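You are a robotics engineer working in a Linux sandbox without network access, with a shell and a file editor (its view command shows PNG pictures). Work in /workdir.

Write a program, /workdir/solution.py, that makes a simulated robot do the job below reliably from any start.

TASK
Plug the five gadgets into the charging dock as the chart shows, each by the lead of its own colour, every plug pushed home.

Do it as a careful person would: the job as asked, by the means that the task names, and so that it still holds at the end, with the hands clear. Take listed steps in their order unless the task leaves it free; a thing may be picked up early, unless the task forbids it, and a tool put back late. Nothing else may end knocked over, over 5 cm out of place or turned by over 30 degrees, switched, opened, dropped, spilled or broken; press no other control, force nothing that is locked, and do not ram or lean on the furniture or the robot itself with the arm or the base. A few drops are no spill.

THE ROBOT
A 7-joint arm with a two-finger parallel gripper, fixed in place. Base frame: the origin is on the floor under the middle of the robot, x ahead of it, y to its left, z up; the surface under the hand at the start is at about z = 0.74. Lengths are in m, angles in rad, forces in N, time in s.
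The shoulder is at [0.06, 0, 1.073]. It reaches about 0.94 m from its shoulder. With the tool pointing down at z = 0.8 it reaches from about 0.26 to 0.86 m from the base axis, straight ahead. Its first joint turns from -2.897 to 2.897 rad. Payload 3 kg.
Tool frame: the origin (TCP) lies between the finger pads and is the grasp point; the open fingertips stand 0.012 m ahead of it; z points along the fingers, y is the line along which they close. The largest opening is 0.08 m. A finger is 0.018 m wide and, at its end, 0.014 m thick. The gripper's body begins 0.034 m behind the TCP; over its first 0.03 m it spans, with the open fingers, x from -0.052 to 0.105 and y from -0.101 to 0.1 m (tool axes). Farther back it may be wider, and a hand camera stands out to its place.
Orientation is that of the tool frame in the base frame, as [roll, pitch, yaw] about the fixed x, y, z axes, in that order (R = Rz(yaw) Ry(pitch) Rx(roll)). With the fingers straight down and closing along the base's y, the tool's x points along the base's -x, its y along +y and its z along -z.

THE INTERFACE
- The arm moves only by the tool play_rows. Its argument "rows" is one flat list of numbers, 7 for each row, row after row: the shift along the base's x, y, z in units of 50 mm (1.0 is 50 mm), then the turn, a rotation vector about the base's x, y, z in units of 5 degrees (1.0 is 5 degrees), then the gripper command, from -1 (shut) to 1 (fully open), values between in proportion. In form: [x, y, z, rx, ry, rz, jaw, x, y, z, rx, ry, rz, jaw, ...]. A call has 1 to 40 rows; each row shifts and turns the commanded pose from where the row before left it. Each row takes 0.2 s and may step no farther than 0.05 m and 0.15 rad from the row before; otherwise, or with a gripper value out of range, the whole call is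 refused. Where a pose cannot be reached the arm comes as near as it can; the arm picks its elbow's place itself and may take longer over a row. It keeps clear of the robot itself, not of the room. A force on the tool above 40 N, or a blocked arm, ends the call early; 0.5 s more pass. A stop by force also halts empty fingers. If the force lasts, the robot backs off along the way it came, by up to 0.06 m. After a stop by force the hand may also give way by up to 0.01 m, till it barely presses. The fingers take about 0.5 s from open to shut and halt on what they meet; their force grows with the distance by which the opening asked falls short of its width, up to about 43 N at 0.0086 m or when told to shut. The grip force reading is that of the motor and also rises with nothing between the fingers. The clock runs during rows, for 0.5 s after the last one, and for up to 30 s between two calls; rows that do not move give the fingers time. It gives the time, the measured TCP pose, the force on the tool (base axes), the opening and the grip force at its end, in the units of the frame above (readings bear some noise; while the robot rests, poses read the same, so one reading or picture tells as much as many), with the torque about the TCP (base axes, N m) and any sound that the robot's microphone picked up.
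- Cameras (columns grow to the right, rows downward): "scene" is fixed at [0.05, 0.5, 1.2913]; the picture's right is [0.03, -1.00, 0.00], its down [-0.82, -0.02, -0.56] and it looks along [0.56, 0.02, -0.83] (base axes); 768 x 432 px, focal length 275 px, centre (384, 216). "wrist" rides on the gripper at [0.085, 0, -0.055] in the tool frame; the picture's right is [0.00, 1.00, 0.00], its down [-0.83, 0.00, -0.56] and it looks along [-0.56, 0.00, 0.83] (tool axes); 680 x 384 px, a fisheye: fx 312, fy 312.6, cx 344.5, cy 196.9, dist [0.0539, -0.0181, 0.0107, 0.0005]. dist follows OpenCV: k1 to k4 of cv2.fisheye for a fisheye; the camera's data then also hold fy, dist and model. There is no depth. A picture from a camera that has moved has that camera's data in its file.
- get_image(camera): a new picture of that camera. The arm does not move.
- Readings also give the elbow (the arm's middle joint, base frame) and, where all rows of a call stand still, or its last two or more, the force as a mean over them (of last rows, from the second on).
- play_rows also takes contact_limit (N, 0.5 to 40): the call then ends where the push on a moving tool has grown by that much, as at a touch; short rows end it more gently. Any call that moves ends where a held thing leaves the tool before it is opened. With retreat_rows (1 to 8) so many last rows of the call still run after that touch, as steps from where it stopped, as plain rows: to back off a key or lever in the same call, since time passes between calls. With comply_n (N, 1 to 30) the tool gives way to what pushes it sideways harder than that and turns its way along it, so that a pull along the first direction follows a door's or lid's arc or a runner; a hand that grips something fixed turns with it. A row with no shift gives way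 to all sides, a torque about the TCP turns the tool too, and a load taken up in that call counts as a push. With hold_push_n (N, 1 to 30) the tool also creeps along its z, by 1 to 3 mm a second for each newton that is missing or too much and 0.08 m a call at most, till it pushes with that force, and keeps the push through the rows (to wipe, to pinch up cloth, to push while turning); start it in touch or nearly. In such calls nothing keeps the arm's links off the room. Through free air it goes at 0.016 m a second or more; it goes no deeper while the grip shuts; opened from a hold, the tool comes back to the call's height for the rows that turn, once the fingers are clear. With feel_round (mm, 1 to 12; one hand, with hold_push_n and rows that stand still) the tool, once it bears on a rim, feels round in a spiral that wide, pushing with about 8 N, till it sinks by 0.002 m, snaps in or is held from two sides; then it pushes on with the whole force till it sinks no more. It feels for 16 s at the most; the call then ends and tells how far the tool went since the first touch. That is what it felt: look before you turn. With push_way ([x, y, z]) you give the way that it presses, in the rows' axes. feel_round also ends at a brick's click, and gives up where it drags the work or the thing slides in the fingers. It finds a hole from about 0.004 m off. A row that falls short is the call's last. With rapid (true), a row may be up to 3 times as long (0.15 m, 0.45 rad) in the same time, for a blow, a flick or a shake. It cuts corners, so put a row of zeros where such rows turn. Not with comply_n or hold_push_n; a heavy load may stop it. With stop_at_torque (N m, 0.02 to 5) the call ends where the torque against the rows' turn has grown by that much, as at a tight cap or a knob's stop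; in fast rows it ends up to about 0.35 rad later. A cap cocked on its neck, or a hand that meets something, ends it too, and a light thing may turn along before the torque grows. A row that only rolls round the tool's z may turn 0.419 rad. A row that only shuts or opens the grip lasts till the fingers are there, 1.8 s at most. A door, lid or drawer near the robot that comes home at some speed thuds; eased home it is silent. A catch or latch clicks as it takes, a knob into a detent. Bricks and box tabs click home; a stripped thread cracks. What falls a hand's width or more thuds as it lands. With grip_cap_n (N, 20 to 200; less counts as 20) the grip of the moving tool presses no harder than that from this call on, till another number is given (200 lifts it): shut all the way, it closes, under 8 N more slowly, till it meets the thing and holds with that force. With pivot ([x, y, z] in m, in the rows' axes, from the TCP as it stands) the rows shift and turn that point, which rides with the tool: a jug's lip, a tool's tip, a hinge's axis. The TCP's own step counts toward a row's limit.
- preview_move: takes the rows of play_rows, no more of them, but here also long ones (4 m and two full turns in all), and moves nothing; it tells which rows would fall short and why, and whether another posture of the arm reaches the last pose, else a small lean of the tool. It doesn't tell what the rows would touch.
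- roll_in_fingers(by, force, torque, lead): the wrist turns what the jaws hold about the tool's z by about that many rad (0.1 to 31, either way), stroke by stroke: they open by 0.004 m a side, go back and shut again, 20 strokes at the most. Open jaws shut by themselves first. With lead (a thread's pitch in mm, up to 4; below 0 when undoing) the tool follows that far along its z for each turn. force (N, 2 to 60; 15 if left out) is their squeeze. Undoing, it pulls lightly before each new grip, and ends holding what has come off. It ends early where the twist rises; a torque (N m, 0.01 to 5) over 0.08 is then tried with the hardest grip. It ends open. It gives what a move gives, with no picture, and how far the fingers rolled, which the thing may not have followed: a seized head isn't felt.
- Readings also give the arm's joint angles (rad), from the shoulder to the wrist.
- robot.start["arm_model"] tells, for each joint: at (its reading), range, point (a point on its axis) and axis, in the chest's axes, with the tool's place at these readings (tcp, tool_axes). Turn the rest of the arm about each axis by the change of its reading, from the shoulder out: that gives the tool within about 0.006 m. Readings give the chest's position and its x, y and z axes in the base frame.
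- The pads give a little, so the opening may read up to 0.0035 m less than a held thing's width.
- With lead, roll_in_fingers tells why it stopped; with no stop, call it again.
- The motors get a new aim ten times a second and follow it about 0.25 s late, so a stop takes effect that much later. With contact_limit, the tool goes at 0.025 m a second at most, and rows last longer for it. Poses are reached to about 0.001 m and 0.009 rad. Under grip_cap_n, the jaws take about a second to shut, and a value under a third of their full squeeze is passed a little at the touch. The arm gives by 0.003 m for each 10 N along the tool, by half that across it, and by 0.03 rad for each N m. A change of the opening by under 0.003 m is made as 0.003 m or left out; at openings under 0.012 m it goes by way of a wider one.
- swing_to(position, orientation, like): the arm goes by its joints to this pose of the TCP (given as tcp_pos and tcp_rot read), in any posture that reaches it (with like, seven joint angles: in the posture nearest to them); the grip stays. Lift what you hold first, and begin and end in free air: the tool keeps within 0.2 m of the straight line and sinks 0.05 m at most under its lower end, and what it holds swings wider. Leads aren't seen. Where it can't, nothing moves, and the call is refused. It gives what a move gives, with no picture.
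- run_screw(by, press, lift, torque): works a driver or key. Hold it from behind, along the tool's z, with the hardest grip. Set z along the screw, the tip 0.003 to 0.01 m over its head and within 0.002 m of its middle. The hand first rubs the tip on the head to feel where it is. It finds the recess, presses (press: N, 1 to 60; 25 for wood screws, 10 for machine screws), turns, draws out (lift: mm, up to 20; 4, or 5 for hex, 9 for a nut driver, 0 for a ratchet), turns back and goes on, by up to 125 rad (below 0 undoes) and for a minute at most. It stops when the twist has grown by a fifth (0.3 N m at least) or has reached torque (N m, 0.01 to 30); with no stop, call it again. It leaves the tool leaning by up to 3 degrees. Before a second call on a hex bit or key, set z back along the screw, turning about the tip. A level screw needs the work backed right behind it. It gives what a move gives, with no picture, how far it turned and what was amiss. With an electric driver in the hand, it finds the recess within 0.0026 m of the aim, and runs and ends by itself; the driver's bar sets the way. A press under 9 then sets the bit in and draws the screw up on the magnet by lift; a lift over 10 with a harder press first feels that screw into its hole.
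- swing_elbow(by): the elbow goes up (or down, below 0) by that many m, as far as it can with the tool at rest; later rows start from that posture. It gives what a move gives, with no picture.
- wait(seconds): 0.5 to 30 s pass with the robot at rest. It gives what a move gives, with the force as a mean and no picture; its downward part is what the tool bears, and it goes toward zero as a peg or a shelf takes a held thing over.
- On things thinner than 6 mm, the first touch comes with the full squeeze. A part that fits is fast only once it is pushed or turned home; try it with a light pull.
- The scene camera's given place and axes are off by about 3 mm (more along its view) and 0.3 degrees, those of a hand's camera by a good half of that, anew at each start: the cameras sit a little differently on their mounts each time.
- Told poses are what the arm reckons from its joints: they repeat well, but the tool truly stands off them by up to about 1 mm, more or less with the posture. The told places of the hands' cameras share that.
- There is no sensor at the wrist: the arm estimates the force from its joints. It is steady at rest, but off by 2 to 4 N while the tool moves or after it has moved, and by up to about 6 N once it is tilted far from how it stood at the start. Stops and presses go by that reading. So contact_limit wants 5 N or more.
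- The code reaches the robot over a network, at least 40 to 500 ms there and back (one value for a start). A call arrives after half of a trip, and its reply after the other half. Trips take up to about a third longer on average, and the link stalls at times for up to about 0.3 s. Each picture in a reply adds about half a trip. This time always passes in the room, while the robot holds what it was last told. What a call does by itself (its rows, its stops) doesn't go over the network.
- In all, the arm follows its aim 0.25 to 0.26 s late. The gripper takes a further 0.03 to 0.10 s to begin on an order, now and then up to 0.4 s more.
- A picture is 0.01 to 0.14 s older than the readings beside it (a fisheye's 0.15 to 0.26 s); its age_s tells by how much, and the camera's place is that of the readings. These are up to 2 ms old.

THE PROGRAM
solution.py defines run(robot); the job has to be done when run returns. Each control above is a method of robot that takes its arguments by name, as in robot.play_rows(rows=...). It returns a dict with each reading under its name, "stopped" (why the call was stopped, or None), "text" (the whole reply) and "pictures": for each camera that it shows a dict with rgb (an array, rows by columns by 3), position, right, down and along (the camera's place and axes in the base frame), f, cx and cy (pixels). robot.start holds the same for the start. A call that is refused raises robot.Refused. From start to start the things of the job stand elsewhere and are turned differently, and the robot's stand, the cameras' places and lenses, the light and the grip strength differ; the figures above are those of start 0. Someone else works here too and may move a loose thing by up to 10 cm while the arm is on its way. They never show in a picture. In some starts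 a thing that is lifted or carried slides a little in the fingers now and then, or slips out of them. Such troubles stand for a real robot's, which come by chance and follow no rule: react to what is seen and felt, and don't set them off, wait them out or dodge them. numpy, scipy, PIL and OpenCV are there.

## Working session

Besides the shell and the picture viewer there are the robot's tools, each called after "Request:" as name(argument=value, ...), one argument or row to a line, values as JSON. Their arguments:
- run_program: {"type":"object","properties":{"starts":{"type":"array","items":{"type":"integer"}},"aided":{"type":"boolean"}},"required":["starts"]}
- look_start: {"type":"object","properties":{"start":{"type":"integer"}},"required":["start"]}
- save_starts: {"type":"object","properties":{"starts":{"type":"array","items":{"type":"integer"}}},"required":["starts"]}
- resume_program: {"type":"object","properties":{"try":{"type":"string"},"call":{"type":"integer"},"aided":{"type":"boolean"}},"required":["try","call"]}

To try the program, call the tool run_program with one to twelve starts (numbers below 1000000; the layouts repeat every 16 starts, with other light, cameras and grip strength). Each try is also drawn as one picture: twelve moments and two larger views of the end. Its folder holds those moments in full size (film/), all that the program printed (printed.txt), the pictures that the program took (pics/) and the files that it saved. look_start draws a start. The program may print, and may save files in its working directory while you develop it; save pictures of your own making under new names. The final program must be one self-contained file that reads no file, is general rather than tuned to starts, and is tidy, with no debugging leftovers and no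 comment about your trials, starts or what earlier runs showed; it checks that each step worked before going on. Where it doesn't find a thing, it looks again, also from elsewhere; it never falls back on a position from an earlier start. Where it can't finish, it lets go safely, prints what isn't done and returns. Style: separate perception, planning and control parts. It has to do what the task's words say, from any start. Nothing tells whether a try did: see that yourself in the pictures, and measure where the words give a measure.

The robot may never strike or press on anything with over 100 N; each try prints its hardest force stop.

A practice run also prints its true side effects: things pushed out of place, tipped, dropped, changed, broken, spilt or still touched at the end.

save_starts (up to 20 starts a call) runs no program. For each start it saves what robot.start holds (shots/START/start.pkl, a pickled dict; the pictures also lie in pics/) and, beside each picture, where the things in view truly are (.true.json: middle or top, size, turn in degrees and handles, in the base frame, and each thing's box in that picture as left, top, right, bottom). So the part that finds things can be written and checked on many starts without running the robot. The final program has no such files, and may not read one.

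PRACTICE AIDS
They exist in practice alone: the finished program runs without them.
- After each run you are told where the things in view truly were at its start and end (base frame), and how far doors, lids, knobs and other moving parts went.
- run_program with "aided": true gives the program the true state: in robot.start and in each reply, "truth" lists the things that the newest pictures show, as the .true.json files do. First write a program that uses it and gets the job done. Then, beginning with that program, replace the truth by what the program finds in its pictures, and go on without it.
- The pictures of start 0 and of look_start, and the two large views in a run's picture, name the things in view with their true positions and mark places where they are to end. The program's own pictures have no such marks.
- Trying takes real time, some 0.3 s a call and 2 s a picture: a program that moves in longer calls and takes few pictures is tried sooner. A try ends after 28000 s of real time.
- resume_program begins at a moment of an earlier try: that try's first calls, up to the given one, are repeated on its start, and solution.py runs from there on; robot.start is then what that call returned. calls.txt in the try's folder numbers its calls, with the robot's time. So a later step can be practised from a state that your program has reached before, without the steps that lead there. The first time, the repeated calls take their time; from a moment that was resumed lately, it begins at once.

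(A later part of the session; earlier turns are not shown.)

```bash
cd /workdir; cat src/t_skills.py
```

```text
class Handling:
    """Takes one plug from the table into its socket."""

    def __init__(self, arm, bench, views, colour, socket, anchor, failures):
        self.arm, self.kinematics, self.bench, self.views = arm, arm.kinematics, bench, views
        self.room, self.table = Room(bench, clutter(views, bench)), bench.site.table
        self.colour, self.socket, self.anchor, self.failures = colour, socket, anchor, failures
        self.grip = None                                    # the held plug, in the tool's frame
        self.doubt = np.array([0.0007, 0.0005, 0.04])       # how well that is known: across, along, angle

    def plug_in(self, plug):
        """Puts in a plug that lies on the table or, without one, pulls out the seated one and lays its lead anew."""
        try:
            if plug:
                self.take(plug)
                self.stand_up()
            else:
                self.pull_out()
            if self.socket.shape == WIDE and self.anchor is None:
                self.lay_out_lead()
            self.insert()
        except Setback as setback:
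            note("SETBACK", setback)
            self.give_up()
            raise

    def give_up(self):
        """Lays down in the open whatever is held, and leaves the hand open and raised."""
        arm = self.arm
        arm.aim = arm.pose
        if self.grip is not None and arm.opening > 0.002:
            arm.shift(0.015 * UP, step=0.005, grip_cap_n=200)
            pose = plan_put_down(self.room, self.kinematics, self.grip, arm.pose, self.anchor, self.failures)
            route = pose and self.route_to(raised(pose, 0.012))
            if route and arm.move(*route, contact_limit=12):
                arm.move(pose, step=0.004, contact_limit=6)
        self.let_go(max(0.024, arm.opening + 0.006))

    # -- moving and feeling ---------------------------------------------------------------------------

    def route_to(self, goal):
        """A way for the held plug: low over the table's front, but over the cords near the dock."""
        near_dock = max(self.bench.site.local(position)[1] for position in (self.arm.position, goal[0])) > -0.07
        height = OVER_THE_CORDS - 0.07 * (self.anchor is None) if near_dock else 0.045
        return plan_route(self.room, self.kinematics, self.arm.aim, goal, self.grip.across, height, self.grip)

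    def carry(self, *route):
        """Takes the held plug along a way, and gives up if its cord holds it back."""
        if not self.arm.move(*route, contact_limit=12):
            raise Setback("the plug was held up on its way")
        if self.arm.opening < 0.003:
            raise Setback("the plug slipped out of the fingers")

    def carry_to(self, goal):
        route = self.route_to(goal)
        if route is None:
            raise Setback("there is no free way for the plug")
        self.carry(*route)

    def touch(self, way):
        """Moves the tool this way till it touches."""
        if self.arm.shift(way, step=0.004, contact_limit=5):
            raise Setback("nothing was touched")

    def sits_square(self):
        """Tells from the opening whether the pads bear on two faces of the plug, and takes note which."""
        ways = [replace(self.grip, on_edge=way) for way in ways_to_lie(self.grip.shape)]
        self.grip = min(ways, key=lambda way: abs(way.across - self.arm.held_width))
        return abs(self.grip.across - self.arm.held_width) < (0.0012 if self.grip.shape == SMALL_ROUND else 0.0009)

    def check_grip(self):
        if not self.sits_square():
            raise Setback("the plug is not square between the fingers")

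    def see_shoulder(self, view, reach=0.011):
        shoulder = Shoulder(view, self.arm.pose, self.colour, self.grip, reach)
        if shoulder.ray is None:
            raise Setback("the plug is not seen in the fingers")
        return shoulder

    def let_go(self, opening):
        """Takes the load off the fingers, opens them and draws them straight up."""
        arm = self.arm
        arm.move(arm.pose)
        arm.jaws(opening)
        self.grip = None
        arm.shift(0.035 * UP, step=0.007)

    # -- taking ---------------------------------------------------------------------------------------

    def take(self, plug):
        """Ends with the plug held squarely by its rear end, its tip toward the camera."""
        arm = self.arm
        plug = self.look_closely(plug, self.choose_grasp(plug))
        grasp = self.choose_grasp(plug)
        self.come_down(grasp)
        for last_try in (False, False, True):
            self.shut_on(plug)
            if arm.opening < 0.003:
                raise Setback("the fingers missed the plug")
            if not 0 < hold_angle(self.grip) < 100 or arm.position[2] > grasp.pose[0][2] + 0.002:
                raise Setback("the plug has to be laid elsewhere first")
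            self.check_grip()
            view = arm.look()
            self.grip = slid(self.grip, along=-self.see_shoulder(view, 0.032).miss(self.grip))
            off = (fingers_round(self.grip.carried(*arm.pose), arm.axes[:, 0], tool_lean(arm.axes))[0] - arm.position) @ level(arm.axes[:, 0])
            note("along", off)
            if -0.005 < off < 0.0025:
                self.grip = centred(view, arm.pose, self.colour, self.grip)
                note("grip", self.grip)
                return
            goal = (arm.aim[0] + off * level(arm.axes[:, 0]), arm.aim[1])
            if last_try or self.room.clearance(goal, grasp.opening) < 0.002:
                raise Setback("the plug is not held by its rear end")
            plug, self.grip = self.grip.carried(*arm.pose), None
            arm.jaws(plug.shape.diagonal + PLAY)
            arm.move(goal, step=0.004)

    def choose_grasp(self, plug):
        grasp = plan_grasp(self.room, self.kinematics, plug, self.failures)
        if grasp is None and self.anchor is None:
            self.tow(plug)
            raise Setback("the plug had to be drawn out into the open first")
        if grasp is None:
            raise OutOfReach("the hand has no room round the plug")
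        return grasp

    def go_over(self, pose, opening):
        arm = self.arm
        arm.set_jaws(opening)
        near = np.linalg.norm(pose[0] - arm.aim[0]) + 0.1 * np.linalg.norm(turn_between(arm.aim[1], pose[1])) < 0.04
        route = plan_route(self.room, self.kinematics, arm.aim, pose, opening, 0.0 if near else OVER_THE_CORDS)
        if route is None or not arm.move(*route):
            raise Setback("the hand did not get over the plug")

    def look_closely(self, plug, grasp):
        """Brings the hand over the plug and looks at it and at what lies round it."""
        over = raised(grasp.pose, HOVER)
        first = plan_second_look(self.room, self.kinematics, plug, over)
        self.go_over(first or over, 0.05)
        views = [self.arm.look()]
        if first:
            self.arm.move(over)
            views.append(self.arm.look())
        plug = refit_lying(views, self.bench, self.colour, plug)
        note("over", plug, tool_lean(self.arm.axes), grasp.opening)
        if plug.misfit > WORST_MISFIT:
            raise Setback("the plug is no longer where it was")
        steepest = min(views, key=lambda view: unit(plug.centre - view.place)[2])
        self.room.renew(plug.centre, 0.05, clutter([steepest], self.bench))
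        return plug

    def come_down(self, grasp):
        """Lowers the open fingers to the table. What keeps them well above it is swept aside."""
        arm = self.arm
        self.go_over(raised(grasp.pose, HOVER), grasp.opening)
        arm.move(raised(grasp.pose, 0.025), step=0.008)
        for limit in (7, 12):
            arm.move(grasp.pose, step=0.005, contact_limit=limit)
            note("down", arm.position[2] - grasp.pose[0][2], tool_lean(arm.axes), grasp.opening)
            if arm.position[2] < grasp.pose[0][2] + 0.0012:
                return
        if arm.position[2] > grasp.pose[0][2] + 0.0045:
            if self.room.clearance(arm.pose, grasp.opening + 0.025) > 0.002:
                arm.jaws(grasp.opening + 0.025)
            raise Setback("the fingers did not get down to the table")

    def shut_on(self, plug):
        """Shuts the fingers; they bring the plug into line."""
        arm = self.arm
        arm.jaws(0)
        middle = plug.centre - ((plug.centre - arm.position) @ arm.axes[:, 1]) * arm.axes[:, 1]
        heading = arm.axes[:, 0] * np.sign(level(arm.axes[:, 0]) @ plug.axis)
        self.grip = lying(plug.shape, middle, heading, plug.bottom, plug.on_edge, plug.pitch).seen_from(*arm.pose)
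        self.sits_square()
        self.grip.centre += (self.grip.height - plug.height) / 2 * arm.axes[2]
        note("shut", self.grip, arm.opening, arm.squeeze)

    def tow(self, plug):
        """Gets a plug out of a corner by its cord."""
        arm, cord = self.arm, follow_cord(self.views, self.bench, self.colour, plug)
        tow = plan_tow(self.room, self.kinematics, plug, cord, self.failures)
        if tow is None:
            raise Setback("the hand has no room round the plug or its cord")
        grasp, goal = tow
        note("tow", self.bench.site.local(grasp.pose[0]) * 1000, self.bench.site.local(goal[0]) * 1000, len(cord))
        self.come_down(grasp)
        arm.jaws(0)
        note("cord", arm.opening)
        route = plan_route(self.room, self.kinematics, arm.aim, goal, 0.004, 0.04)
        if route and arm.opening > 0.001:
            arm.move(*route, contact_limit=8)

    def pull_out(self):
        """Takes the seated wide plug by its rear end and pulls it out of the dock."""
        arm, heading = self.arm, self.bench.site.heading(0)
        self.bench.forget(self.socket)
        self.room = Room(self.bench, self.room.loose)
        grip = next((grip for grip in map(wide_grip, range(20, -1, -4)) if plan_insertion(self.room, self.kinematics, grip, self.socket) is not None), None)
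        home = upright_pose(grip, self.socket.place - WIDE.tip * UP, heading)
        try:
            self.go_over(raised(home, HOVER), 0.022)
            if not arm.move(home, step=0.005, contact_limit=8):
                raise Setback("the fingers did not get round the seated plug")
        except Setback:
            self.bench.seated.append(self.socket)
            raise
        arm.jaws(0)
        self.grip = grip
        note("pull", arm.opening)
        arm.shift(0.025 * UP, step=0.003)
        note("pulled", arm.force, arm.opening)
        self.check_grip()

    # -- turning it in the fingers --------------------------------------------------------------------

    def stand_up(self):
        """Turns the plug in the fingers till the hand can put it upright into its socket."""
        for turns in range(4):
            wanted = best_hold_angle(self.room, self.kinematics, self.grip, self.socket, turns > 0)
            if wanted is None:
                raise Setback("the hand has no room at the socket")
            turn_by = wanted - hold_angle(self.grip)
            if turn_by == 0:
                return
            if hold_angle(self.grip) > STEEPEST_PROP:
                self.turn_at_the_dock(turn_by)
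                turn_by = 0
            spot = plan_prop(self.room, self.kinematics, self.grip, self.arm.pose, self.anchor, turn_by)
            if spot is None:
                raise Setback("there is no room to turn the plug")
            if turn_by:
                self.turn_on_the_table(*spot, turn_by)
            self.measure_grip(*spot)
        raise Setback("the plug would not turn in the fingers")

    def turn_at_the_dock(self, turn_by):
        """Presses the plug's tip on the dock's front and, with a light grip, moves the hand up and on."""
        arm, back = self.arm, self.bench.site.back
        stroke = plan_wall_stroke(self.room, self.kinematics, self.grip, arm.pose, turn_by)
        if stroke is None:
            raise Setback("there is no room to turn the plug")
        self.carry_to((stroke[0][0] - 0.008 * back, stroke[0][1]))
        free = arm.force
        self.touch(0.016 * back)
        wall = (arm.position - stroke[0][0]) @ back
        note("wall", wall, arm.force - free)
        arm.rest(3, grip_cap_n=20)
        arm.follow([(position + (wall + press) * back, axes) for (position, axes), press in zip(stroke, np.linspace(0.002, 0.0007, len(stroke)))], contact_limit=25)
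        note("walled", arm.force - free, arm.stopped)
        arm.shift(-0.006 * back, grip_cap_n=200)
        self.grip = pivoted(self.grip, turn_by)
        self.check_grip()

    def turn_on_the_table(self, place, heading, turn_by):
        """Presses the plug's tip on the table and, with a light grip, moves the hand on over it."""
        arm, tilt = self.arm, prop_tilt(turn_by)
        self.carry_to(raised(upright_pose(self.grip, place, heading, tilt), 0.012))
        free = arm.force[2]
        self.touch(-0.024 * UP)
        note("touch", self.grip.carried(*arm.pose).bottom - self.table)
        arm.rest(3, grip_cap_n=20)
        lever, tilts = np.linalg.norm(self.grip.tip - self.grip.hold) + 0.003, np.radians(np.linspace(tilt, tilt + turn_by, 4))
        steps = lever * (np.outer(-np.diff(np.sin(tilts)), heading) + np.outer(np.diff(np.cos(tilts)), UP))
        for step in steps + 0.0005 * np.sign(tilt) * heading:
            for _ in range(4):
                if (missing := PROP_FORCE - (arm.force[2] - free)) > 2:
                    arm.shift(-missing / 3000 * UP, step=0.002)
            arm.shift(step, step=0.002)
            note("stroked", arm.force - free * UP)
        arm.shift(0.014 * UP, step=0.008, grip_cap_n=200)
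        self.grip = pivoted(self.grip, turn_by)
        self.check_grip()

    def measure_grip(self, place, heading):
        """Finds out how the plug sits now: by two touches on the table, with the hand leaning either way, and by a look."""
        arm, touches = self.arm, []
        for tilt in FEEL_ANGLES:
            over = raised(upright_pose(self.grip, place, heading, tilt), 0.012)
            if np.linalg.norm(over[0] - arm.position) > 0.05:
                self.carry_to(over)
            arm.move(over)
            self.touch(-0.024 * UP)
            touches.append(arm.pose)
            arm.shift(0.01 * UP)
        view = arm.look()
        shoulder = self.see_shoulder(view)

        def errors(grip):
            first, second = (grip.carried(*pose).bottom for pose in touches)
            return shoulder.miss(grip) / 0.00015, (first - second) / 0.0003, (second - self.table) / 0.0008

        note("expected", self.grip)
        self.grip = centred(view, arm.pose, self.colour, fit_grip(self.grip, (0.0015, 0.002, 0.2), errors))
        note("pivoted", self.grip, arm.opening, np.array(errors(self.grip)) + 1e-9)
        if np.linalg.norm(errors(self.grip)) > 4:
            raise Setback("it is not clear how the plug sits in the fingers")

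    # -- putting it in --------------------------------------------------------------------------------

    def lay_out_lead(self):
        """Lifts the lead clear of the others and lets it down again with its small plug in the open."""
        arm, heading = self.arm, self.bench.site.heading(0)
        way = plan_laying(self.room, self.kinematics, self.grip, self.socket.place, self.failures)
        if way is None:
            return
        hanging, landed = way
        self.carry(raised(arm.aim, 0.06))
        arm.move((arm.aim[0] + (hanging[0] - arm.aim[0]) * (0.4, 0.4, 1), arm.aim[1]), hanging, step=0.02)
        arm.straighten()
        arm.rest(5)
        note("hanging", self.bench.site.local(hanging[0]) * 1000)
        arm.move(landed, upright_pose(self.grip, self.socket.place + 0.17 * UP, heading), step=0.015)
        note("laid")

    def insert(self):
        arm, site, socket = self.arm, self.bench.site, self.socket
        heading = plan_insertion(self.room, self.kinematics, self.grip, socket)
        if heading is None:
            raise Setback("the hand has no room at the socket")
        self.carry_to(upright_pose(self.grip, socket.place + 0.04 * UP, heading))
        view = arm.look()
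        shoulder = self.see_shoulder(view)
        found = find_hole(view, socket.place, site, socket.shape.hole, 0.003 if socket.shape == WIDE else 0.006)
        note("hover", shoulder.miss(self.grip), found and found[1], arm.joints)
        if abs(shoulder.miss(self.grip)) > 0.0008:
            self.doubt = np.array([0.0015, 0.005, 0.06])
        self.grip = fit_grip(self.grip, self.doubt, lambda grip: shoulder.miss(grip) / 0.00015)
        touched, free = self.touch_beside(heading)
        self.grip, hole = locate_hole(self.grip, self.doubt, shoulder, touched, socket, found and (view, found[0]))
        note("grip", self.grip, "hole", site.local(hole) - site.local(socket.place))
        self.tap_in(hole, heading, free)
        self.let_go(0.022 if socket.shape == WIDE else 0.028)
        note("after")

    def touch_beside(self, heading):
        """Touches the top next to the hole, on its other side if something lies there. Gives the pose, and the force when free."""
        arm, site, place, touches = self.arm, self.bench.site, self.socket.place, []
        beside = 0.008 * site.back if self.socket.shape == WIDE else -0.0115 * np.sign(site.local(place)[0] + 0.01) * site.along
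        for side in (1, -1, 0.9):
            arm.move(upright_pose(self.grip, place + side * beside + 0.007 * UP, heading), step=0.01)
            free = arm.force[2]
            self.touch(-0.013 * UP)
            touches.append((-self.depth_in(place), arm.pose, free))
            note("touch", touches[-1][0], arm.force[2] - free)
            if touches[-1][0] < 0.0012:
                break
            arm.shift(0.004 * UP)
        return min(touches, key=lambda touch: touch[0])[1:]

    def depth_in(self, hole):
        return hole[2] - self.grip.carried(*self.arm.pose).bottom

    def tap_in(self, hole, heading, free):
        """Taps round the hole's likeliest place till the tip goes in, and pushes it home."""
        arm, plane = self.arm, np.array([np.cross(UP, heading), heading])
        window, mouth = ((0.0005, 0.0007), 0.0023) if self.socket.shape == WIDE else ((0.0008, 0.0009), 0.0011)
        search, stray, snaps = TapSearch(window, (0.0005, 0.0004 + self.doubt[0])), np.zeros(2), arm.snaps

        def lower(offset, height):
            """Comes down at this offset from the hole; gives the offset that the tip has in fact."""
            pose = upright_pose(self.grip, hole + (offset - stray) @ plane, heading)
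            up = (arm.aim[0] + (pose[0][2] + 0.004 - arm.aim[0][2]) * UP, arm.aim[1])
            arm.move(up, raised(pose, 0.004), step=0.006)
            arm.move(raised(pose, height), step=0.002)
            return plane @ (self.grip.carried(*arm.pose).tip - hole)

        stray = lower(np.zeros(2), 0.001)
        for _ in range(16):
            aim = search.next()
            offset = lower(aim, -0.003)
            if self.depth_in(hole) > 0.0004:
                arm.shift(-0.003 * UP, step=0.002)
            note("tap", aim, offset, self.depth_in(hole), arm.force[2] - free)
            if self.depth_in(hole) > mouth and self.push_home(hole, free, snaps):
                return
            search.missed(offset)
            stray = stray + 0.6 * (offset - aim)
        raise Setback("the plug did not find the hole")

    def push_home(self, hole, free, snaps):
        """Pushes straight down till the plug snaps in; False if it is not in the hole after all.

        Where it sticks, it is rocked about its tip, first the way it gave."""
        arm, column, length = self.arm, self.arm.position, self.grip.shape.tip
        rocks, side, last = iter((5, -10, 14, -18, 9)), None, 0.0
        for _ in range(40):
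            depth, push = self.depth_in(hole), arm.force[2] - free
            note("push", depth, push, arm.snaps > snaps, arm.position - column, arm.force)
            if depth > length + 0.004:
                break
            if (arm.snaps > snaps and push > 15) or (push > 29 and depth > length - 0.001):
                note("home", depth, push, arm.snaps > snaps)
                return True
            if push > 29 or (push > 17 and depth < last + 0.0003 and depth < length - 0.004):
                note("JAM", depth, push, (arm.position - column) @ arm.axes[:, :2])
                if side and depth < 0.0025:
                    return False
                if (angle := next(rocks, None)) is None:
                    break
                side = side or np.copysign(1, (column - arm.position) @ level(arm.axes[:, 0]))
                swing, tip = turn(np.radians(side * angle) * arm.axes[:, 1]), self.grip.carried(*arm.pose).tip
                arm.move((tip + swing @ (arm.position - tip) - 0.004 * UP, swing @ arm.aim[1]), step=0.001)
                column = arm.position
            else:
                arm.shift(0.5 * (column - arm.position) * (1, 1, 0) - np.clip((33 - push) / 4000, 0.0015, 0.004) * UP, step=0.002)
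            last = depth
        raise Setback("the plug would not go home")
```

```bash
cd /workdir; cat src/u_job.py src/n_room.py src/m_kin.py
```

```text
# ======================================================================================================
# The job
# ======================================================================================================

# Places of the wrist camera (along, back, height in the dock's frame) with the hand's heading and lean.
SURVEY_VIEWS = ((-0.15, -0.03, 0.27, -65, 0), (-0.03, -0.03, 0.24, 0, 0), (0.17, 0, 0.29, 85, 0), (0, -0.07, 0.26, 0, -28))
SPARE_SURVEY_VIEWS = ((0.1, -0.05, 0.25, 10, -10), (-0.08, -0.1, 0.26, -10, -25), (0.04, -0.12, 0.3, 0, -30), (-0.1, 0, 0.3, -30, 0))
TABLE_VIEWS = ((0.15, -0.135, 0.33, 0, 15), (-0.15, -0.135, 0.33, 0, 15))
SPARE_TABLE_VIEWS = ((-0.28, -0.04, 0.33, -40, 20), (0, -0.05, 0.33, 0, 20), (0.28, -0.04, 0.33, 40, 20))
CHECK_VIEWS = ((-0.09, -0.15, 0.2, 0, -22), (0.09, -0.15, 0.2, 0, -22))
LOOKOUTS = ((0.4, 0.4, 1.08), (0.5, 0.0, 1.08), (0.4, -0.35, 1.08))         # TCP places from which to look for the dock
TRIES = 12                      # setbacks after which a lead is given up
PATIENCE = 6                    # setbacks after which a lead that is half done no longer comes first


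class Job:
    """Finds out where things are, then puts in one plug after the other."""

    def __init__(self, robot):
        self.robot, self.arm = robot, Arm(robot)
        self.bench = self.chart = None
        self.failures = collections.Counter()

    def do(self):
        try:
            self.survey()
            self.plug_in_all()
        except Setback as setback:
            print("Stopped:", setback)
        self.stand_clear()
        self.report()

    # -- looking --------------------------------------------------------------------------------------

    def look_from(self, site, along, back, height, heading, lean):
        arm = self.arm
        goal = viewpoint(site.at(along, back, height), site.heading(heading), lean)
        arm.move(raised(arm.aim, max(0.0, site.table + 0.24 - arm.aim[0][2])))
        arm.set_jaws(0.08)
        arm.move(raised(goal, max(0.0, site.table + 0.24 - goal[0][2])), goal)
        return arm.look()

    def sightings(self):
        """Pictures in which to seek the dock: those of the start, and then new ones from elsewhere."""
        arm = self.arm
        yield [View(picture) for picture in self.robot.start["pictures"].values()]
        for place in np.array(LOOKOUTS):
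            arm.move(raised(arm.aim, max(0.0, place[2] - arm.aim[0][2])), (place, tool_axes(-place)))
            yield [arm.look(), View(self.robot.get_image(camera="scene")["pictures"]["scene"])]

    def go_to_the_dock(self):
        """Ends over the dock: its rough site and a view of it."""
        arm = self.arm
        for views in self.sightings():
            site, score = max((find_dock(view, (0.45, 0.2), 0.5) for view in views), key=lambda found: found[1])
            position, axes = viewpoint(site.at(0, -0.11, 0.29), site.heading(0), 0)
            if score < DOCK_MATCH or not arm.kinematics.reaches((position, axes)):
                continue
            arm.move(raised(arm.aim, max(0.0, position[2] + 0.04 - arm.position[2])))
            arm.move((np.array([position[0], position[1], arm.aim[0][2]]), axes))
            arm.straighten()
            view = self.look_from(site, 0, -0.11, 0.29, 0, 0)
            site, score = find_dock(view, site.origin, 0.1)
            note("dock", site.origin, score)
            if score > DOCK_MATCH:
                return site, view
        raise Setback("the dock was not found")

    def survey(self):
        """Finds the dock, the gadgets' sockets and what the chart says."""
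        site, view = self.go_to_the_dock()
        views = [view] + [self.look_from(site, *place) for place in SURVEY_VIEWS[:-1]]
        for place in SURVEY_VIEWS[-1:] + SPARE_SURVEY_VIEWS:
            views.append(self.look_from(site, *place))
            site, self.arm.lens, agreeing = calibrate(views, site)
            sockets = {colour: find_socket(views, site, colour) for colour in COLOURS}
            self.bench = Bench(site, {colour: socket for colour, socket in sockets.items() if socket})
            self.chart = next(filter(None, (read_chart(view, self.bench) for view in views[4:])), None)
            note("survey", agreeing, self.chart, {c: s and np.round(site.local(s.place) * 1000, 1).tolist() for c, s in sockets.items()})
            if agreeing >= 12 and self.chart and all(sockets.values()):
                return
        if agreeing < 6 or not self.chart:
            raise Setback("the dock's slots or the chart could not be made out")

    def look_over(self, places):
        """Views from these places, beginning at the nearer end."""
        site = self.bench.site
        places = min(places, places[::-1], key=lambda way: np.linalg.norm(site.at(*way[0][:3]) - self.arm.position))
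        views = [self.look_from(site, *places[0])]
        self.arm.straighten()
        return views + [self.look_from(site, *place) for place in places[1:]]

    # -- choosing -------------------------------------------------------------------------------------

    def ends(self, colour):
        """The two sockets that the lead of this colour has to join."""
        return Socket(self.bench.site.slot(self.chart[colour]), WIDE), self.bench.sockets[colour]

    def open_ends(self, colour):
        return [socket for socket in self.ends(colour) if not self.bench.is_taken(socket)]

    def leads_to_do(self):
        """The leads still worth trying; low gadgets come first, so that the hand has room at them."""
        colours = sorted(self.bench.sockets, key=lambda colour: self.bench.sockets[colour].place[2])
        return [colour for colour in colours if self.open_ends(colour) and self.failures[colour] < TRIES]

    def next_plug(self, views):
        """The colour and the pose of the plug to take next, or None.

        A lead that is half done comes first; its plug is None if it is not seen. Then comes one that lies on top, in the open."""
        room, kinematics, options = Room(self.bench, clutter(views, self.bench)), self.arm.kinematics, []
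        for rank, colour in enumerate(self.leads_to_do()):
            ends, failures = self.open_ends(colour), self.failures[colour]
            found = find_plugs(views, self.bench, colour, [end.shape for end in ends])
            plug = found.get(ends[0].shape)
            if len(ends) == 1 and failures < PATIENCE:
                return colour, plug
            if plug:
                cramped = Grasp.of(plug, TAKE_LEAN).trouble(room, kinematics, 3) is None
                cost = 1.5 * crossings_over(views, self.bench, colour, plug) + cramped + 0.4 * failures + 0.01 * rank
                options.append((cost, colour, plug))
        return min(options, key=lambda option: option[0])[1:] if options else None

    # -- doing ----------------------------------------------------------------------------------------

    def plug_in_next(self):
        views = self.look_over(TABLE_VIEWS)
        choice = self.next_plug(views)
        if choice is None or choice[1] is None:
            views += self.look_over(SPARE_TABLE_VIEWS)
            choice = self.next_plug(views)
        if choice is None:
            self.failures.update(self.leads_to_do() * 3)
            return
        colour, plug = choice
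        note("next", colour, plug)
        try:
            try:
                self.handle(views, colour, plug)
            except OutOfReach:
                self.handle(views, colour, None)
        except Setback:
            self.failures[colour] += 1

    def handle(self, views, colour, plug):
        """Puts in this plug; without one, the lead is laid out anew."""
        socket, other = self.ends(colour)[::1 if plug is None or plug.shape == WIDE else -1]
        anchor = other.place if self.bench.is_taken(other) else None
        self.failures[colour] += plug is None
        Handling(self.arm, self.bench, views, colour, socket, anchor, self.failures[colour]).plug_in(plug)
        self.bench.seated.append(socket)

    def plug_in_all(self):
        while self.leads_to_do():
            self.plug_in_next()
        self.look_over(CHECK_VIEWS)

    def stand_clear(self):
        arm = self.arm
        arm.move(raised(arm.aim, max(0.0, TABLE_Z + 0.27 - arm.aim[0][2])))

    def report(self):
        for colour in COLOURS:
            if not self.chart or colour not in self.bench.sockets:
                print(f"Not done: the {colour} lead, as its sockets were not found.")
                continue
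            for end in self.open_ends(colour):
                print(f"Not done: the {'wide' if end.shape == WIDE else 'small'} {colour} plug is not in its socket.")


def run(robot):
    Job(robot).do()
# The hand in the tool's axes: palm, the box behind it, camera and wrist, each by a low and a high corner.
HAND = np.array([[[-0.032, -0.101, -0.11], [0.032, 0.101, -0.034]], [[-0.052, -0.045, -0.13], [0.0, 0.045, -0.045]],
                 [[0.03, -0.025, -0.11], [0.106, 0.025, -0.048]], [[-0.05, -0.05, -0.26], [0.05, 0.05, -0.11]]])
HAND_CORNERS = np.array([corner for box in HAND for corner in itertools.product(*box.T)])
WRIST_CAMERA = np.array([0.085, 0.0, -0.055])
FINGER = ((-0.005, 0.012, 0.0146), (-0.013, -0.005, 0.021), (-0.034, -0.013, 0.0265))       # from, to, thickness
FINGER_ENDS = np.array([[-0.009, 0.0, 0.012], [0.009, 0.0, 0.012]])


@functools.cache
def finger_boxes(opening):
    """Both fingers, each in three pieces, for they grow thicker toward the palm."""
    return np.array([np.sort([[-0.009, side * opening / 2, back], [0.009, side * (opening / 2 + thickness), front]], axis=0)
                     for back, front, thickness in FINGER for side in (1, -1)])


def box_distance(points, boxes):
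    """How far each point is from the nearest of these boxes; negative inside."""
    beyond = np.abs(points[:, None] - boxes.mean(1)) - (boxes[:, 1] - boxes[:, 0]) / 2
    return (np.linalg.norm(np.maximum(beyond, 0), axis=2) + np.minimum(beyond.max(2), 0)).min(1)


def box_surface(box):
    """Points on the top and the sides of a box."""
    step = 0.007 if np.prod(box[1] - box[0]) < 0.002 else 0.03
    points = np.stack(np.meshgrid(*[np.linspace(a, b, int((b - a) / step) + 2) for a, b in box.T]), -1).reshape(-1, 3)
    return points[(points == box[1]).any(1) | (points == box[0])[:, :2].any(1)]


class Room:
    """What the hand has to keep off: the fixed things, the table, and if it can, the leads that lie about."""

    def __init__(self, bench, loose=np.zeros((0, 3))):
        self.site, self.loose, self.boxes = bench.site, loose, np.array(bench.boxes())
        surface = np.vstack([box_surface(box) for box in self.boxes])
        self.fixed = self.site.at(0, 0, 0) + surface @ np.array([self.site.along, self.site.back, UP])

    def clearance(self, pose, opening):
        """The hand's distance from the fixed things and, fingers apart, from the table."""
        position, axes = pose
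        near = self.fixed[np.linalg.norm(self.fixed - (position - 0.1 * axes[:, 2]), axis=1) < 0.19]
        gaps = box_distance((near - position) @ axes, np.vstack([HAND, finger_boxes(opening)]))
        return min(gaps.min(initial=1.0), (position[2] + HAND_CORNERS @ axes[2]).min() - self.site.table)

    def plug_clearance(self, plug):
        return box_distance(self.site.local(np.vstack(plug.parts())), self.boxes).min()

    def in_the_way(self, pose, boxes, margin):
        """How many points of the leads lie within a margin of these boxes of the tool."""
        position, axes = pose
        near = self.loose[np.linalg.norm(self.loose - position, axis=1) < 0.16]
        return int((box_distance((near - position) @ axes, boxes) < margin).sum())

    def overlook(self, place, radius):
        """Forgets the bits of lead round a place: they are what is being taken."""
        self.loose = self.loose[np.linalg.norm(self.loose - place, axis=1) > radius]

    def renew(self, place, radius, loose):
        """Replaces the bits of lead round a place by those of a closer look."""
        self.overlook(place, radius)
        self.loose = np.vstack([self.loose, loose[np.linalg.norm(loose - place, axis=1) < radius]])

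    def crowding(self, place, radius):
        return int((np.linalg.norm((self.loose - place)[:, :2], axis=1) < radius).sum())


def viewpoint(place, heading, lean):
    """The tool's pose that puts the wrist camera at this place. It looks straight down at a lean of 34."""
    axes = tool_axes(heading, lean)
    return place - axes @ WRIST_CAMERA, axes


def raised(pose, by):
    return pose[0] + by * UP, pose[1]


def plan_route(room, kinematics, start, goal, opening, lowest, held=None):
    """The corners of a way up, across and down, or None.

    It runs as low as the room allows, with the TCP at least this high, and nearer to the robot where the arm is short."""
    for inward in (0.0, 0.05, 0.1):
        for height in room.site.table + np.arange(lowest, 0.4, 0.02):
            rise, fall = (raised((p - inward * level(p), axes), max(0.0, height - p[2])) for p, axes in (start, goal))
            across = kinematics.line(rise, fall, 0.02)
            slopes = kinematics.line(start, rise, 0.02) + kinematics.line(goal, fall, 0.02) if inward else []
            limit = min(0.008, *(room.clearance(pose, opening) for pose in ((start, goal) if inward else (rise, fall))))
            if limit <= 0 or any(room.clearance(pose, opening) < limit for pose in across + slopes):
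                continue
            if held and not (all(room.plug_clearance(held.carried(*pose)) > 0.006 for pose in across + slopes)
                             and all(held.carried(*pose).tip[2] > room.site.table + 0.008 for pose in across)):
                continue
            if kinematics.reaches(rise, fall, *across[1::3]):
                return [rise, fall, goal]
            break
    return None


# ======================================================================================================
# Planning
# ======================================================================================================

class Kinematics:
    """The arm's joints, from the model that the robot tells."""

    def __init__(self, start):
        model, chest = start["arm_model"], np.array(start["chest axes"], float).T
        origin = np.array(start["chest position"], float)
        self.rest, self.limits = np.array(model["at"]), np.array(model["range"])
        self.limits[3, 0] = max(self.limits[3, 0], 0.7)         # the elbow stays a little bent
        self.axes = np.array([unit(chest @ a) for a in model["axis"]])
        self.points = np.array(model["point"]) @ chest.T + origin
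        self.tcp, self.tool = chest @ model["tcp"] + origin, chest @ np.array(model["tool_axes"]).T

    def forward(self, joints):
        """The TCP, the tool's axes, and each joint's axis and a point on it."""
        r, t, axes, points = np.eye(3), np.zeros(3), [], []
        steps = Rotation.from_rotvec(self.axes * (joints - self.rest)[:, None]).as_matrix()
        for axis, point, step in zip(self.axes, self.points, steps):
            axes.append(r @ axis)
            points.append(r @ point + t)
            t, r = t + r @ (point - step @ point), r @ step
        return r @ self.tcp + t, r @ self.tool, np.array(axes), np.array(points)

    def plain_posture(self, position, axes):
        """Elbow up, facing the position, with the last joint turned the way that its range allows."""
        offset = position - self.points[0]
        joints = np.array([np.arctan2(offset[1], offset[0]), 0.4, 0, 1.9, 0, 0.85, 0])
        flat, heading = self.forward(joints)[1], level(axes[:, 0])
        middle = self.limits[6].mean()
        twist = np.arctan2(heading @ flat[:, 1], heading @ flat[:, 0])
        joints[6] = (twist - middle + np.pi) % (2 * np.pi) - np.pi + middle
        return joints

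    def solve(self, position, axes):
        """Joint angles near the plain posture that reach this pose, or None."""
        low, high = self.limits[:, 0] + 0.06, self.limits[:, 1] - 0.06
        joints = np.clip(self.plain_posture(position, axes), low, high)
        for _ in range(40):
            tcp, tool, joint_axes, points = self.forward(joints)
            error = np.r_[position - tcp, 0.3 * turn_between(tool, axes)]
            if np.linalg.norm(error) < 5e-4:
                return joints
            jacobian = np.vstack([np.cross(joint_axes, tcp - points).T, 0.3 * joint_axes.T])
            for _ in range(3):
                step = jacobian.T @ np.linalg.solve(jacobian @ jacobian.T + 2e-4 * np.eye(6), error)
                stuck = ((joints <= low) & (step < 0)) | ((joints >= high) & (step > 0))
                if not stuck.any():
                    break
                jacobian[:, stuck] = 0
            joints = np.clip(joints + step * min(1.0, 0.3 / max(np.abs(step).max(), 1e-9)), low, high)
        return None

    def heading_change(self, from_position, from_axes, to_position, to_axes):
        """The turn about the vertical between two poses, the way round that the last joint can go."""
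        a, b = self.plain_posture(from_position, from_axes), self.plain_posture(to_position, to_axes)
        return (b[0] - a[0]) - (b[6] - a[6])

    def line(self, start, goal, step=0.03):
        """Poses on the straight way from one pose to another, at most a row apart."""
        (p0, r0), (p1, r1) = start, goal
        swing = self.heading_change(p0, r0, p1, r1)
        rest = turn_between(r0, turn(-swing * UP) @ r1)
        count = int(max(1, np.ceil(np.linalg.norm(p1 - p0) / step), np.ceil((abs(swing) + np.linalg.norm(rest)) / 0.13)))
        return [(p0 + (p1 - p0) * s, turn(swing * s * UP) @ turn(rest * s) @ r0) for s in np.arange(1, count + 1) / count]

    def reaches(self, *poses):
        return all(self.solve(*pose) is not None for pose in poses)
```

```bash
cd /workdir; cat src/g_grip.py src/f_plugs.py; cat dev/d1.py; ls runs | tail -20
```

```text
def slid(grip, across=0.0, along=0.0, angle=0.0):
    """A held plug after it has slid and turned between the pads."""
    axes = turn([0, angle, 0]) @ grip.axes
    hold = grip.hold + along * grip.axis + across * np.cross([0, 1.0, 0], grip.axis)
    return replace(grip, centre=hold + HOLD_BEHIND * axes[:, 0], axes=axes)


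def pivoted(grip, degrees):
    """A held plug after its tip has been pushed round by this angle. It turns about its rear end."""
    angle = np.radians(degrees)
    return slid(grip, across=0.0035 * np.sin(angle), along=-0.0035 * (1 - np.cos(angle)), angle=angle)


def facing(plug, eye):
    """The normal of the held plug's side that is turned to the camera."""
    return plug.axes[:, 2] * np.sign((eye - plug.centre) @ plug.axes[:, 2])


class Shoulder:
    """The line of sight past the end of a held plug's body, where its colour gives way to the metal."""

    def __init__(self, view, pose, colour, grip, reach):
        plug, self.ray = grip.carried(*pose), None
        steps = np.arange(-reach - 0.003, reach + 0.003, 0.0001)
        line = plug.centre + (plug.shape.length / 2 + steps[:, None]) * plug.axis + plug.height / 2 * facing(plug, view.place)
        strip = line[:, None] + np.linspace(-0.001, 0.001, 7)[:, None] * plug.axes[:, 1]
        shades, tint = view.sample((view.rgb / view.lens.white).astype(np.float32), strip).mean(1), np.array(COLOURS[colour]) - 1 / 3
        paint, coloured = shades @ tint, view.sample(view.colour(colour), strip).mean(1)
        saturation = np.clip(paint / (shades.sum(1) + 0.05) / (tint @ tint), 0, 1)
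        on_the_body = np.convolve(coloured > 0.5, np.ones(120))[:len(steps)] > 15
        drop = (on_the_body * np.convolve(coloured + saturation, np.r_[-np.ones(30), np.ones(30)] / 60, "same"))[30:-30]
        if drop.max() < 0.3:
            return
        k = 30 + int(drop.argmax())
        for _ in range(2):
            body, metal = paint[max(k - 20, 0):k - 10].mean(), paint[k + 10:k + 20].mean()
            end = k - 10.5 + np.clip((paint[k - 10:k + 10] - metal) / (body - metal), 0, 1).sum()
            k = int(np.clip(round(end), 20, len(steps) - 21))
        self.eye = (view.place - pose[0]) @ pose[1]
        self.ray = unit(line[0] + end * 0.0001 * plug.axis - view.place) @ pose[1]

    def miss(self, grip):
        """How far the body of this plug ends beyond that line."""
        radius = 0.0012
        corner = grip.centre + (grip.shape.length / 2 - radius) * grip.axis + (grip.height / 2 - radius) * facing(grip, self.eye)
        return (corner - self.eye) @ unit(grip.axis - (grip.axis @ self.ray) * self.ray) + radius


def centred(view, pose, colour, grip):
    """The grip, with its place across the fingers as the camera sees it against the table."""
    plug, reach = grip.carried(*pose), grip.shape.diagonal / 2 + 0.0015
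    offsets = np.linspace(-reach, reach, 81)
    line = plug.centre + (plug.shape.length / 2 - np.array([[0.003], [0.004], [0.005]])) * plug.axis
    cover = view.sample(view.cover(colour), line[:, None] + offsets[:, None] * pose[1][:, 1]).mean(0) + 1e-6
    centre = grip.centre.copy()
    centre[1] = np.clip(centre[1] + cover @ offsets / cover.sum(), -0.0015, 0.0015)
    return replace(grip, centre=centre)


def fit_grip(grip, spread, errors):
    """The way that the plug sits between the pads, within spread (across, along, angle), by these weighted errors."""
    x = least_squares(lambda x: np.r_[x, errors(slid(grip, *(x * spread)))], np.zeros(3)).x
    return slid(grip, *(x * spread))


def locate_hole(grip, spread, shoulder, touched, socket, sighting):
    """The grip and the hole's place together: from the plug's shoulder, a touch beside the hole and a sighting of it."""
    play = np.array([0.0007] * 3 if socket.shape == WIDE else [0.0012, 0.0012, 0.0007])      # a gadget stands loosely

    def model(x):
        return slid(grip, *(x[:3] * spread)), socket.place + play * x[3:]

    def errors(x):
        held, hole = model(x)
        seen = (sighting[0].project(hole) - sighting[1]) / 0.5 if sighting else []
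        return np.r_[x, shoulder.miss(held) / 0.00015, (held.carried(*touched).bottom - hole[2]) / 0.00015, seen]

    return model(least_squares(errors, np.zeros(6)).x)


WORST_MISFIT = 0.3


def outline_distance(pixels, corners):
    """How far pixels lie outside the convex outline of these corners; negative inside."""
    hull = corners[cv2.convexHull(corners.astype(np.float32), returnPoints=False)[:, 0]]
    edges = np.roll(hull, -1, 0) - hull
    normals = np.column_stack([edges[:, 1], -edges[:, 0]]) / (np.linalg.norm(edges, axis=1, keepdims=True) + 1e-9)
    return (pixels @ normals.T - (normals * hull).sum(1)).max(1)


class Patch:
    """The colour around a plug in one view, to be compared with the model of that plug."""

    def __init__(self, view, colour, plug, margin):
        self.view = view
        corners = view.project(np.vstack(plug.parts()))
        scale = view.focal[0] / np.linalg.norm(plug.centre - view.place)
        pad, stride = margin * scale, max(1, int(scale / 1400))
        low = np.maximum(corners.min(0) - pad, 0).astype(int)
        high = np.maximum(np.minimum(corners.max(0) + pad, view.rgb.shape[1::-1]).astype(int), low)
        pixels = np.mgrid[low[0]:high[0]:stride, low[1]:high[1]:stride].reshape(2, -1).T
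        self.pixels = pixels[outline_distance(pixels, corners) < pad]
        at = (self.pixels[:, 1], self.pixels[:, 0])
        self.seen = view.cover(colour)[at]
        body = (view.cover(colour) > 0.4).astype(np.uint8)
        under_a_cord = cv2.morphologyEx(body, cv2.MORPH_CLOSE, disc(int(0.003 * scale) * 2 + 1)) > body
        self.weight = np.where(under_a_cord[at], 0.3, 1.0)

    def model(self, plug):
        body, boot, tip = (np.clip(0.5 - outline_distance(self.pixels, self.view.project(part)) / 2.5, 0, 1)
                           for part in plug.parts())
        tip_in_front = (self.view.place - plug.centre) @ plug.axis > plug.shape.length / 2
        return np.maximum(body, boot) * (1 - tip * tip_in_front)

    def errors(self, plug):
        return (self.model(plug) - self.seen) * self.weight

    def misfit(self, plug):
        """The wrongly coloured area as a share of the plug's outline."""
        area = (self.model(plug) * self.weight).sum()
        return float((self.errors(plug) ** 2).sum() / area) if area > 20 else 9.0


def fit_plug(views, colour, guess, spread, margin=0.005):
    """Fits a plug's pose to its colour in these views.

    spread tells how far it may be from the guess: along its own axes (m) and about them (rad), at the point
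    by which it is held."""
    patches = [Patch(view, colour, guess, margin) for view in views]

    def pose(x):
        step = (x - 1) * spread
        axes = guess.axes @ turn(step[3:])
        return replace(guess, centre=guess.hold + guess.axes @ step[:3] + HOLD_BEHIND * axes[:, 0], axes=axes)

    def errors(x):
        plug = pose(x)
        return np.concatenate([0.5 * patch.errors(plug) for patch in patches] + [x - 1])

    plug = pose(least_squares(errors, np.ones(6), diff_step=0.01, max_nfev=15, ftol=1e-3).x)
    return replace(plug, misfit=float(np.mean([patch.misfit(plug) for patch in patches])))


def lying(shape, place, heading, floor, on_edge=False, pitch=0.0):
    """A plug that lies under place, on something at the height of floor. With a pitch, one of its ends is up."""
    x, centre = level(heading), np.array([place[0], place[1], 0.0])
    plug = Plug(shape, centre, np.column_stack([x, np.cross(UP, x), UP]) @ turn([0, -pitch, 0]), on_edge)
    return replace(plug, centre=centre + (floor - plug.bottom) * UP)


def ways_to_lie(shape):
    return [False] if shape.width == shape.thickness else [False, True]


def table_paint(view, bench, colour, step):
    """Where this colour shows, as if it all lay on the table: a grid of points and a mask."""
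    site = bench.site
    if ("table", step) not in view.maps:
        grid = sheet(site.at(-0.01, -0.07, 0.004), site.along, site.back, LEAD_LENGTH + 0.02, 0.2, step)
        view.maps["table", step] = grid, view.project(grid).astype(np.float32), ~view.covered_by(bench.coloured_things())
    grid, pixels, free = view.maps["table", step]
    loose = np.maximum(view.cover(colour), view.thin(colour)) * free
    return grid, (cv2.remap(loose, pixels, None, cv2.INTER_LINEAR) > 0.4).astype(np.uint8)


def thick_spots(view, bench, colour):
    """Where this colour is thicker than a cord: the middle and the direction of each spot."""
    step = 0.0005
    grid, paint = table_paint(view, bench, colour, step)
    thick = cv2.morphologyEx(cv2.morphologyEx(paint, cv2.MORPH_CLOSE, disc(11)), cv2.MORPH_OPEN, disc(15))
    count, labels, stats, _ = cv2.connectedComponentsWithStats(thick)
    spots = [grid[labels == k] for k in range(1, count) if 70e-6 < stats[k, cv2.CC_STAT_AREA] * step ** 2 < 1500e-6]
    return [(points.mean(0), np.linalg.eigh(np.cov(points.T))[1][:, 2]) for points in spots]


def find_plugs(views, bench, colour, shapes):
    """The loose plugs of this colour and of these shapes: the best fit for each shape that is seen."""
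    spots = [(view, *spot) for view in views for spot in thick_spots(view, bench, colour)]
    spots.sort(key=lambda s: np.linalg.norm(s[0].place - s[1]))
    fits = []
    for k, (view, place, direction) in enumerate(spots):
        if all(np.linalg.norm(place - earlier[1]) > 0.012 for earlier in spots[:k]):
            poses = [lying(shape, place, sign * direction, bench.site.table, on_edge)
                     for shape in shapes for sign in (1, -1) for on_edge in ways_to_lie(shape)]
            fits += [(k, fit_plug([view], colour, pose, (0.004, 0.002, 0.001, 0.05, 0.07, 0.1), 0.007)) for pose in poses]
    choices = [[(-1 - i, None)] + [fit for fit in fits if fit[1].shape == shape] for i, shape in enumerate(shapes)]
    distinct = (choice for choice in itertools.product(*choices) if len({k for k, _ in choice}) == len(shapes))
    best = min(distinct, key=lambda choice: sum(plug.misfit if plug else WORST_MISFIT for _, plug in choice))
    return {plug.shape: plug for _, plug in best if plug}


def refit_lying(views, bench, colour, plug):
    """A plug's pose from closer views. It may lie on edge, or be held up by its cord."""
    table = bench.site.table
    poses = [lying(plug.shape, plug.centre, plug.axis, table, on_edge) for on_edge in ways_to_lie(plug.shape)]
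    fit = min((fit_plug(views, colour, pose, (0.004, 0.003, 0.005, 0.1, 0.3, 0.1)) for pose in poses), key=lambda p: p.misfit)
    floor = fit.bottom if len(views) > 1 and fit.bottom > table + 0.002 else table
    pitch = np.sign(fit.pitch) * max(abs(fit.pitch) - np.radians(5), 0.0)
    settled = lying(plug.shape, fit.centre, fit.axis, floor, fit.on_edge, pitch)
    if len(views) == 1:
        place = views[0].on_plane(views[0].project(fit.centre), settled.centre)
        settled = replace(settled, centre=place)
    return replace(settled, misfit=fit.misfit)


def follow_cord(views, bench, colour, plug):
    """Pieces of the cord that lie on the table, from this plug on, each with its distance along the cord."""
    views = sorted(views, key=lambda view: np.linalg.norm(view.place - plug.centre))
    points, second = (grid[paint > 0] for grid, paint in (table_paint(view, bench, colour, 0.001) for view in views[:2]))
    place, way, distance, pieces = plug.centre - 0.016 * plug.axis, -level(plug.axis), 0.016, []
    while distance < 0.22:
        offsets = (points - place) * (1, 1, 0)
        lengths = np.linalg.norm(offsets, axis=1)
        ahead = offsets[(lengths > 0.005) & (lengths < 0.014) & (offsets @ way > 0.7 * lengths)]
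        if len(ahead) < 4:
            break
        step = ahead.mean(0)
        place, way, distance = place + step, unit(step), distance + np.linalg.norm(step)
        if np.linalg.norm((second - place)[:, :2], axis=1).min(initial=1.0) < 0.005:
            pieces.append((lying(CORD, place - HOLD_BEHIND * way, -way, bench.site.table), distance))
    return pieces


def clutter(views, bench):
    """Points on the leads that lie about, each from the view that is nearest to it."""
    points = []
    for view, colour in itertools.product(views, COLOURS):
        grid, paint = table_paint(view, bench, colour, 0.001)
        thick = cv2.morphologyEx(paint, cv2.MORPH_OPEN, disc(7))
        found = (grid + 0.005 * thick[..., None] * UP)[::2, ::2][paint[::2, ::2] > 0]
        for middle, direction in thick_spots(view, bench, colour):      # a plug's metal tip has no colour
            found = np.vstack([found, sheet(middle + 0.003 * UP, direction, np.cross(UP, direction), 0.027, 0.003, 0.003).reshape(-1, 3)])
        distances = [np.linalg.norm(found - other.place, axis=1) for other in views]
        points.append(found[np.argmin(distances, 0) == views.index(view)])
    return np.vstack(points)


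def crossings_over(views, bench, colour, plug):
    """How often the lead of this plug passes under other leads."""
    view = min(views, key=lambda v: np.linalg.norm(v.place - plug.centre))
    grid, own = table_paint(view, bench, colour, 0.001)
    others = np.max([table_paint(view, bench, other, 0.001)[1] for other in COLOURS if other != colour], 0)
    heaps = cv2.connectedComponents(own | cv2.dilate(others, disc(7)))[1]
    under_plug = heaps[np.linalg.norm(grid - plug.centre, axis=2) < 0.008].max()
    areas = cv2.connectedComponentsWithStats(own * (heaps == under_plug))[2][1:, cv2.CC_STAT_AREA]
    return int((areas > 40).sum()) - 1


import pickle,base64,traceback
np.set_printoptions(precision=1,suppress=True,linewidth=200)
DEV={'calls':0,'job':None,'truth':None,'log':open('log.txt','w'),'pic':0}
def _f(a):
    j=DEV['job']
    if isinstance(a,Plug):
        k=('W' if a.shape==WIDE else 'r' if a.shape==SMALL_ROUND else 'c' if a.shape==CORD else 's')+('E' if a.on_edge else '')
        if np.linalg.norm(a.centre)<0.1: return '%s a=%.1f yaw=%.1f hold%s tip%s m%.2f'%(k,hold_angle(a),np.degrees(a.axis[1]),a.hold*1000,a.tip*1000,a.misfit)
        s=j.bench.site; return '%s %s hd%.0f p%.0f m%.2f'%(k,s.local(a.centre)*1000,np.degrees(np.arctan2(a.axis@s.along,-a.axis@s.back)),np.degrees(a.axis[2]),a.misfit)
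    if isinstance(a,np.ndarray): return str(a*1000 if np.abs(a).max()<0.2 else a)
    if isinstance(a,(float,np.floating)): return '%.1fmm'%(a*1000) if abs(a)<0.05 else '%.2f'%a
    return str(a)
def note(*a):
    DEV['log'].write('[%d t%.0f p%d] '%(DEV['calls'],DEV.get('t',0),DEV['pic'])+' '.join(_f(x) for x in a)+'\n'); DEV['log'].flush()
    if a[0] in ('JAM','after','walled','wall','laid'): DEV['job'].robot.get_image(camera='wrist')
    if a[0] in ('hanging',): DEV['job'].robot.get_image(camera='scene')
class Spy:
    def __init__(s,r): s.r=r; s.start=r.start; s.Refused=r.Refused
    def __getattr__(s,n):
        def f(**k):
            o=getattr(s.r,n)(**k); DEV['calls']+=1; DEV['t']=o.get('time',DEV.get('t',0)); DEV['pic']+=n=='get_image'
            if n=='get_image' and o.get('truth') and DEV.get('h') and DEV['h'].grip is not None:
                h=DEV['h']; nm=('wide ' if h.grip.shape==WIDE else 'small ')+h.colour+' plug'
                for t in o['truth']:
                    if t['name']==nm: note('   truth hold~',(np.array(t['centre'])-h.arm.position)@h.arm.axes,'site',h.bench.site.local(np.array(t['centre']))*1000,'tilt',t['tilt'],'yaw',t['yaw'],'lean',tool_lean(h.arm.axes),'foot',t['foot_top_z'])
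            if o.get('stopped') and not (k.get('contact_limit',99)<8): note('STOP',o['stopped'][:100],o['wrist_force'])
            if 'out of reach' in (o.get('text') or ''): note('SHORT',[l for l in o['text'].split('\n') if 'reach' in l],o['joint angles'])
            if 'thud' in (o.get('text') or ''): note('THUD')
            return o
        return f
_hi=Handling.__init__
def _h(s,*a): _hi(s,*a); DEV['h']=s
Handling.__init__=_h
_g=Handling.give_up
def _gu(s):
    r=s.arm.robot; r.get_image(camera='wrist'); r.get_image(camera='scene'); _g(s)
Handling.give_up=_gu
def save(job):
    pickle.dump((job.bench.site.origin,job.bench.site.yaw,job.arm.lens.mount,job.arm.lens.white),open('cal.pkl','wb'))
    pickle.dump(dict(calls=DEV['calls'],origin=job.bench.site.origin,yaw=job.bench.site.yaw,mount=job.arm.lens.mount,white=job.arm.lens.white,chart=job.chart,camera=job.arm.camera,
      sockets={c:(s.place,s.shape==SMALL_ROUND) for c,s in job.bench.sockets.items()},seated=[(s.place,s.shape==WIDE,s.shape==SMALL_ROUND) for s in job.bench.seated],model=job.arm.kinematics.__dict__),open('state%d.pkl'%DEV['calls'],'wb'))
def load(robot):
    st=pickle.loads(base64.b64decode(STATE)); DEV['calls']=st['calls']
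    Kinematics.__init__=lambda s,start: s.__dict__.update(st['model'])
    robot.start=robot.wait(seconds=0.5); robot.start['pictures']=robot.get_image(camera='wrist')['pictures']; job=DEV['job']=Job(robot)
    job.arm.camera=st.get('camera',job.arm.camera)
    job.arm.lens=Lens(st['mount'],st['white']); job.chart=st['chart']; job.arm.set_jaws(job.arm.opening)
    job.bench=Bench(Site(st['origin'],st['yaw']),{c:Socket(p,SMALL_ROUND if r else SMALL_FLAT) for c,(p,r) in st['sockets'].items()},
        [Socket(p,WIDE if w else SMALL_ROUND if r else SMALL_FLAT) for p,w,r in st['seated']])
    job.survey=lambda:None
    return job
_pn=Job.plug_in_next
def _p(job):
    save(job); DEV['n']=DEV.get('n',0)+1
    if DEV['n']>NPLUGS: raise Setback('dev limit')
    _pn(job)
Job.plug_in_next=_p
def run(robot):
    robot=Spy(robot)
    job=DEV['job']=load(robot) if STATE else Job(robot)
    try: job.do()
    except Exception:
        note(traceback.format_exc()); print('CRASH',traceback.format_exc()[-300:])
    if job.bench: save(job); print('seated',len(job.bench.seated),'attempts',DEV.get('n'))
036_start0
037_start0
038_start0
039_start0
040_start17
040_start18
040_start19
040_start23
041_start18
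042_start18
043_start17
043_start18
043_start19
043_start20
043_start23
043_start24
043_start25
043_start26
043_start29
043_start31
```

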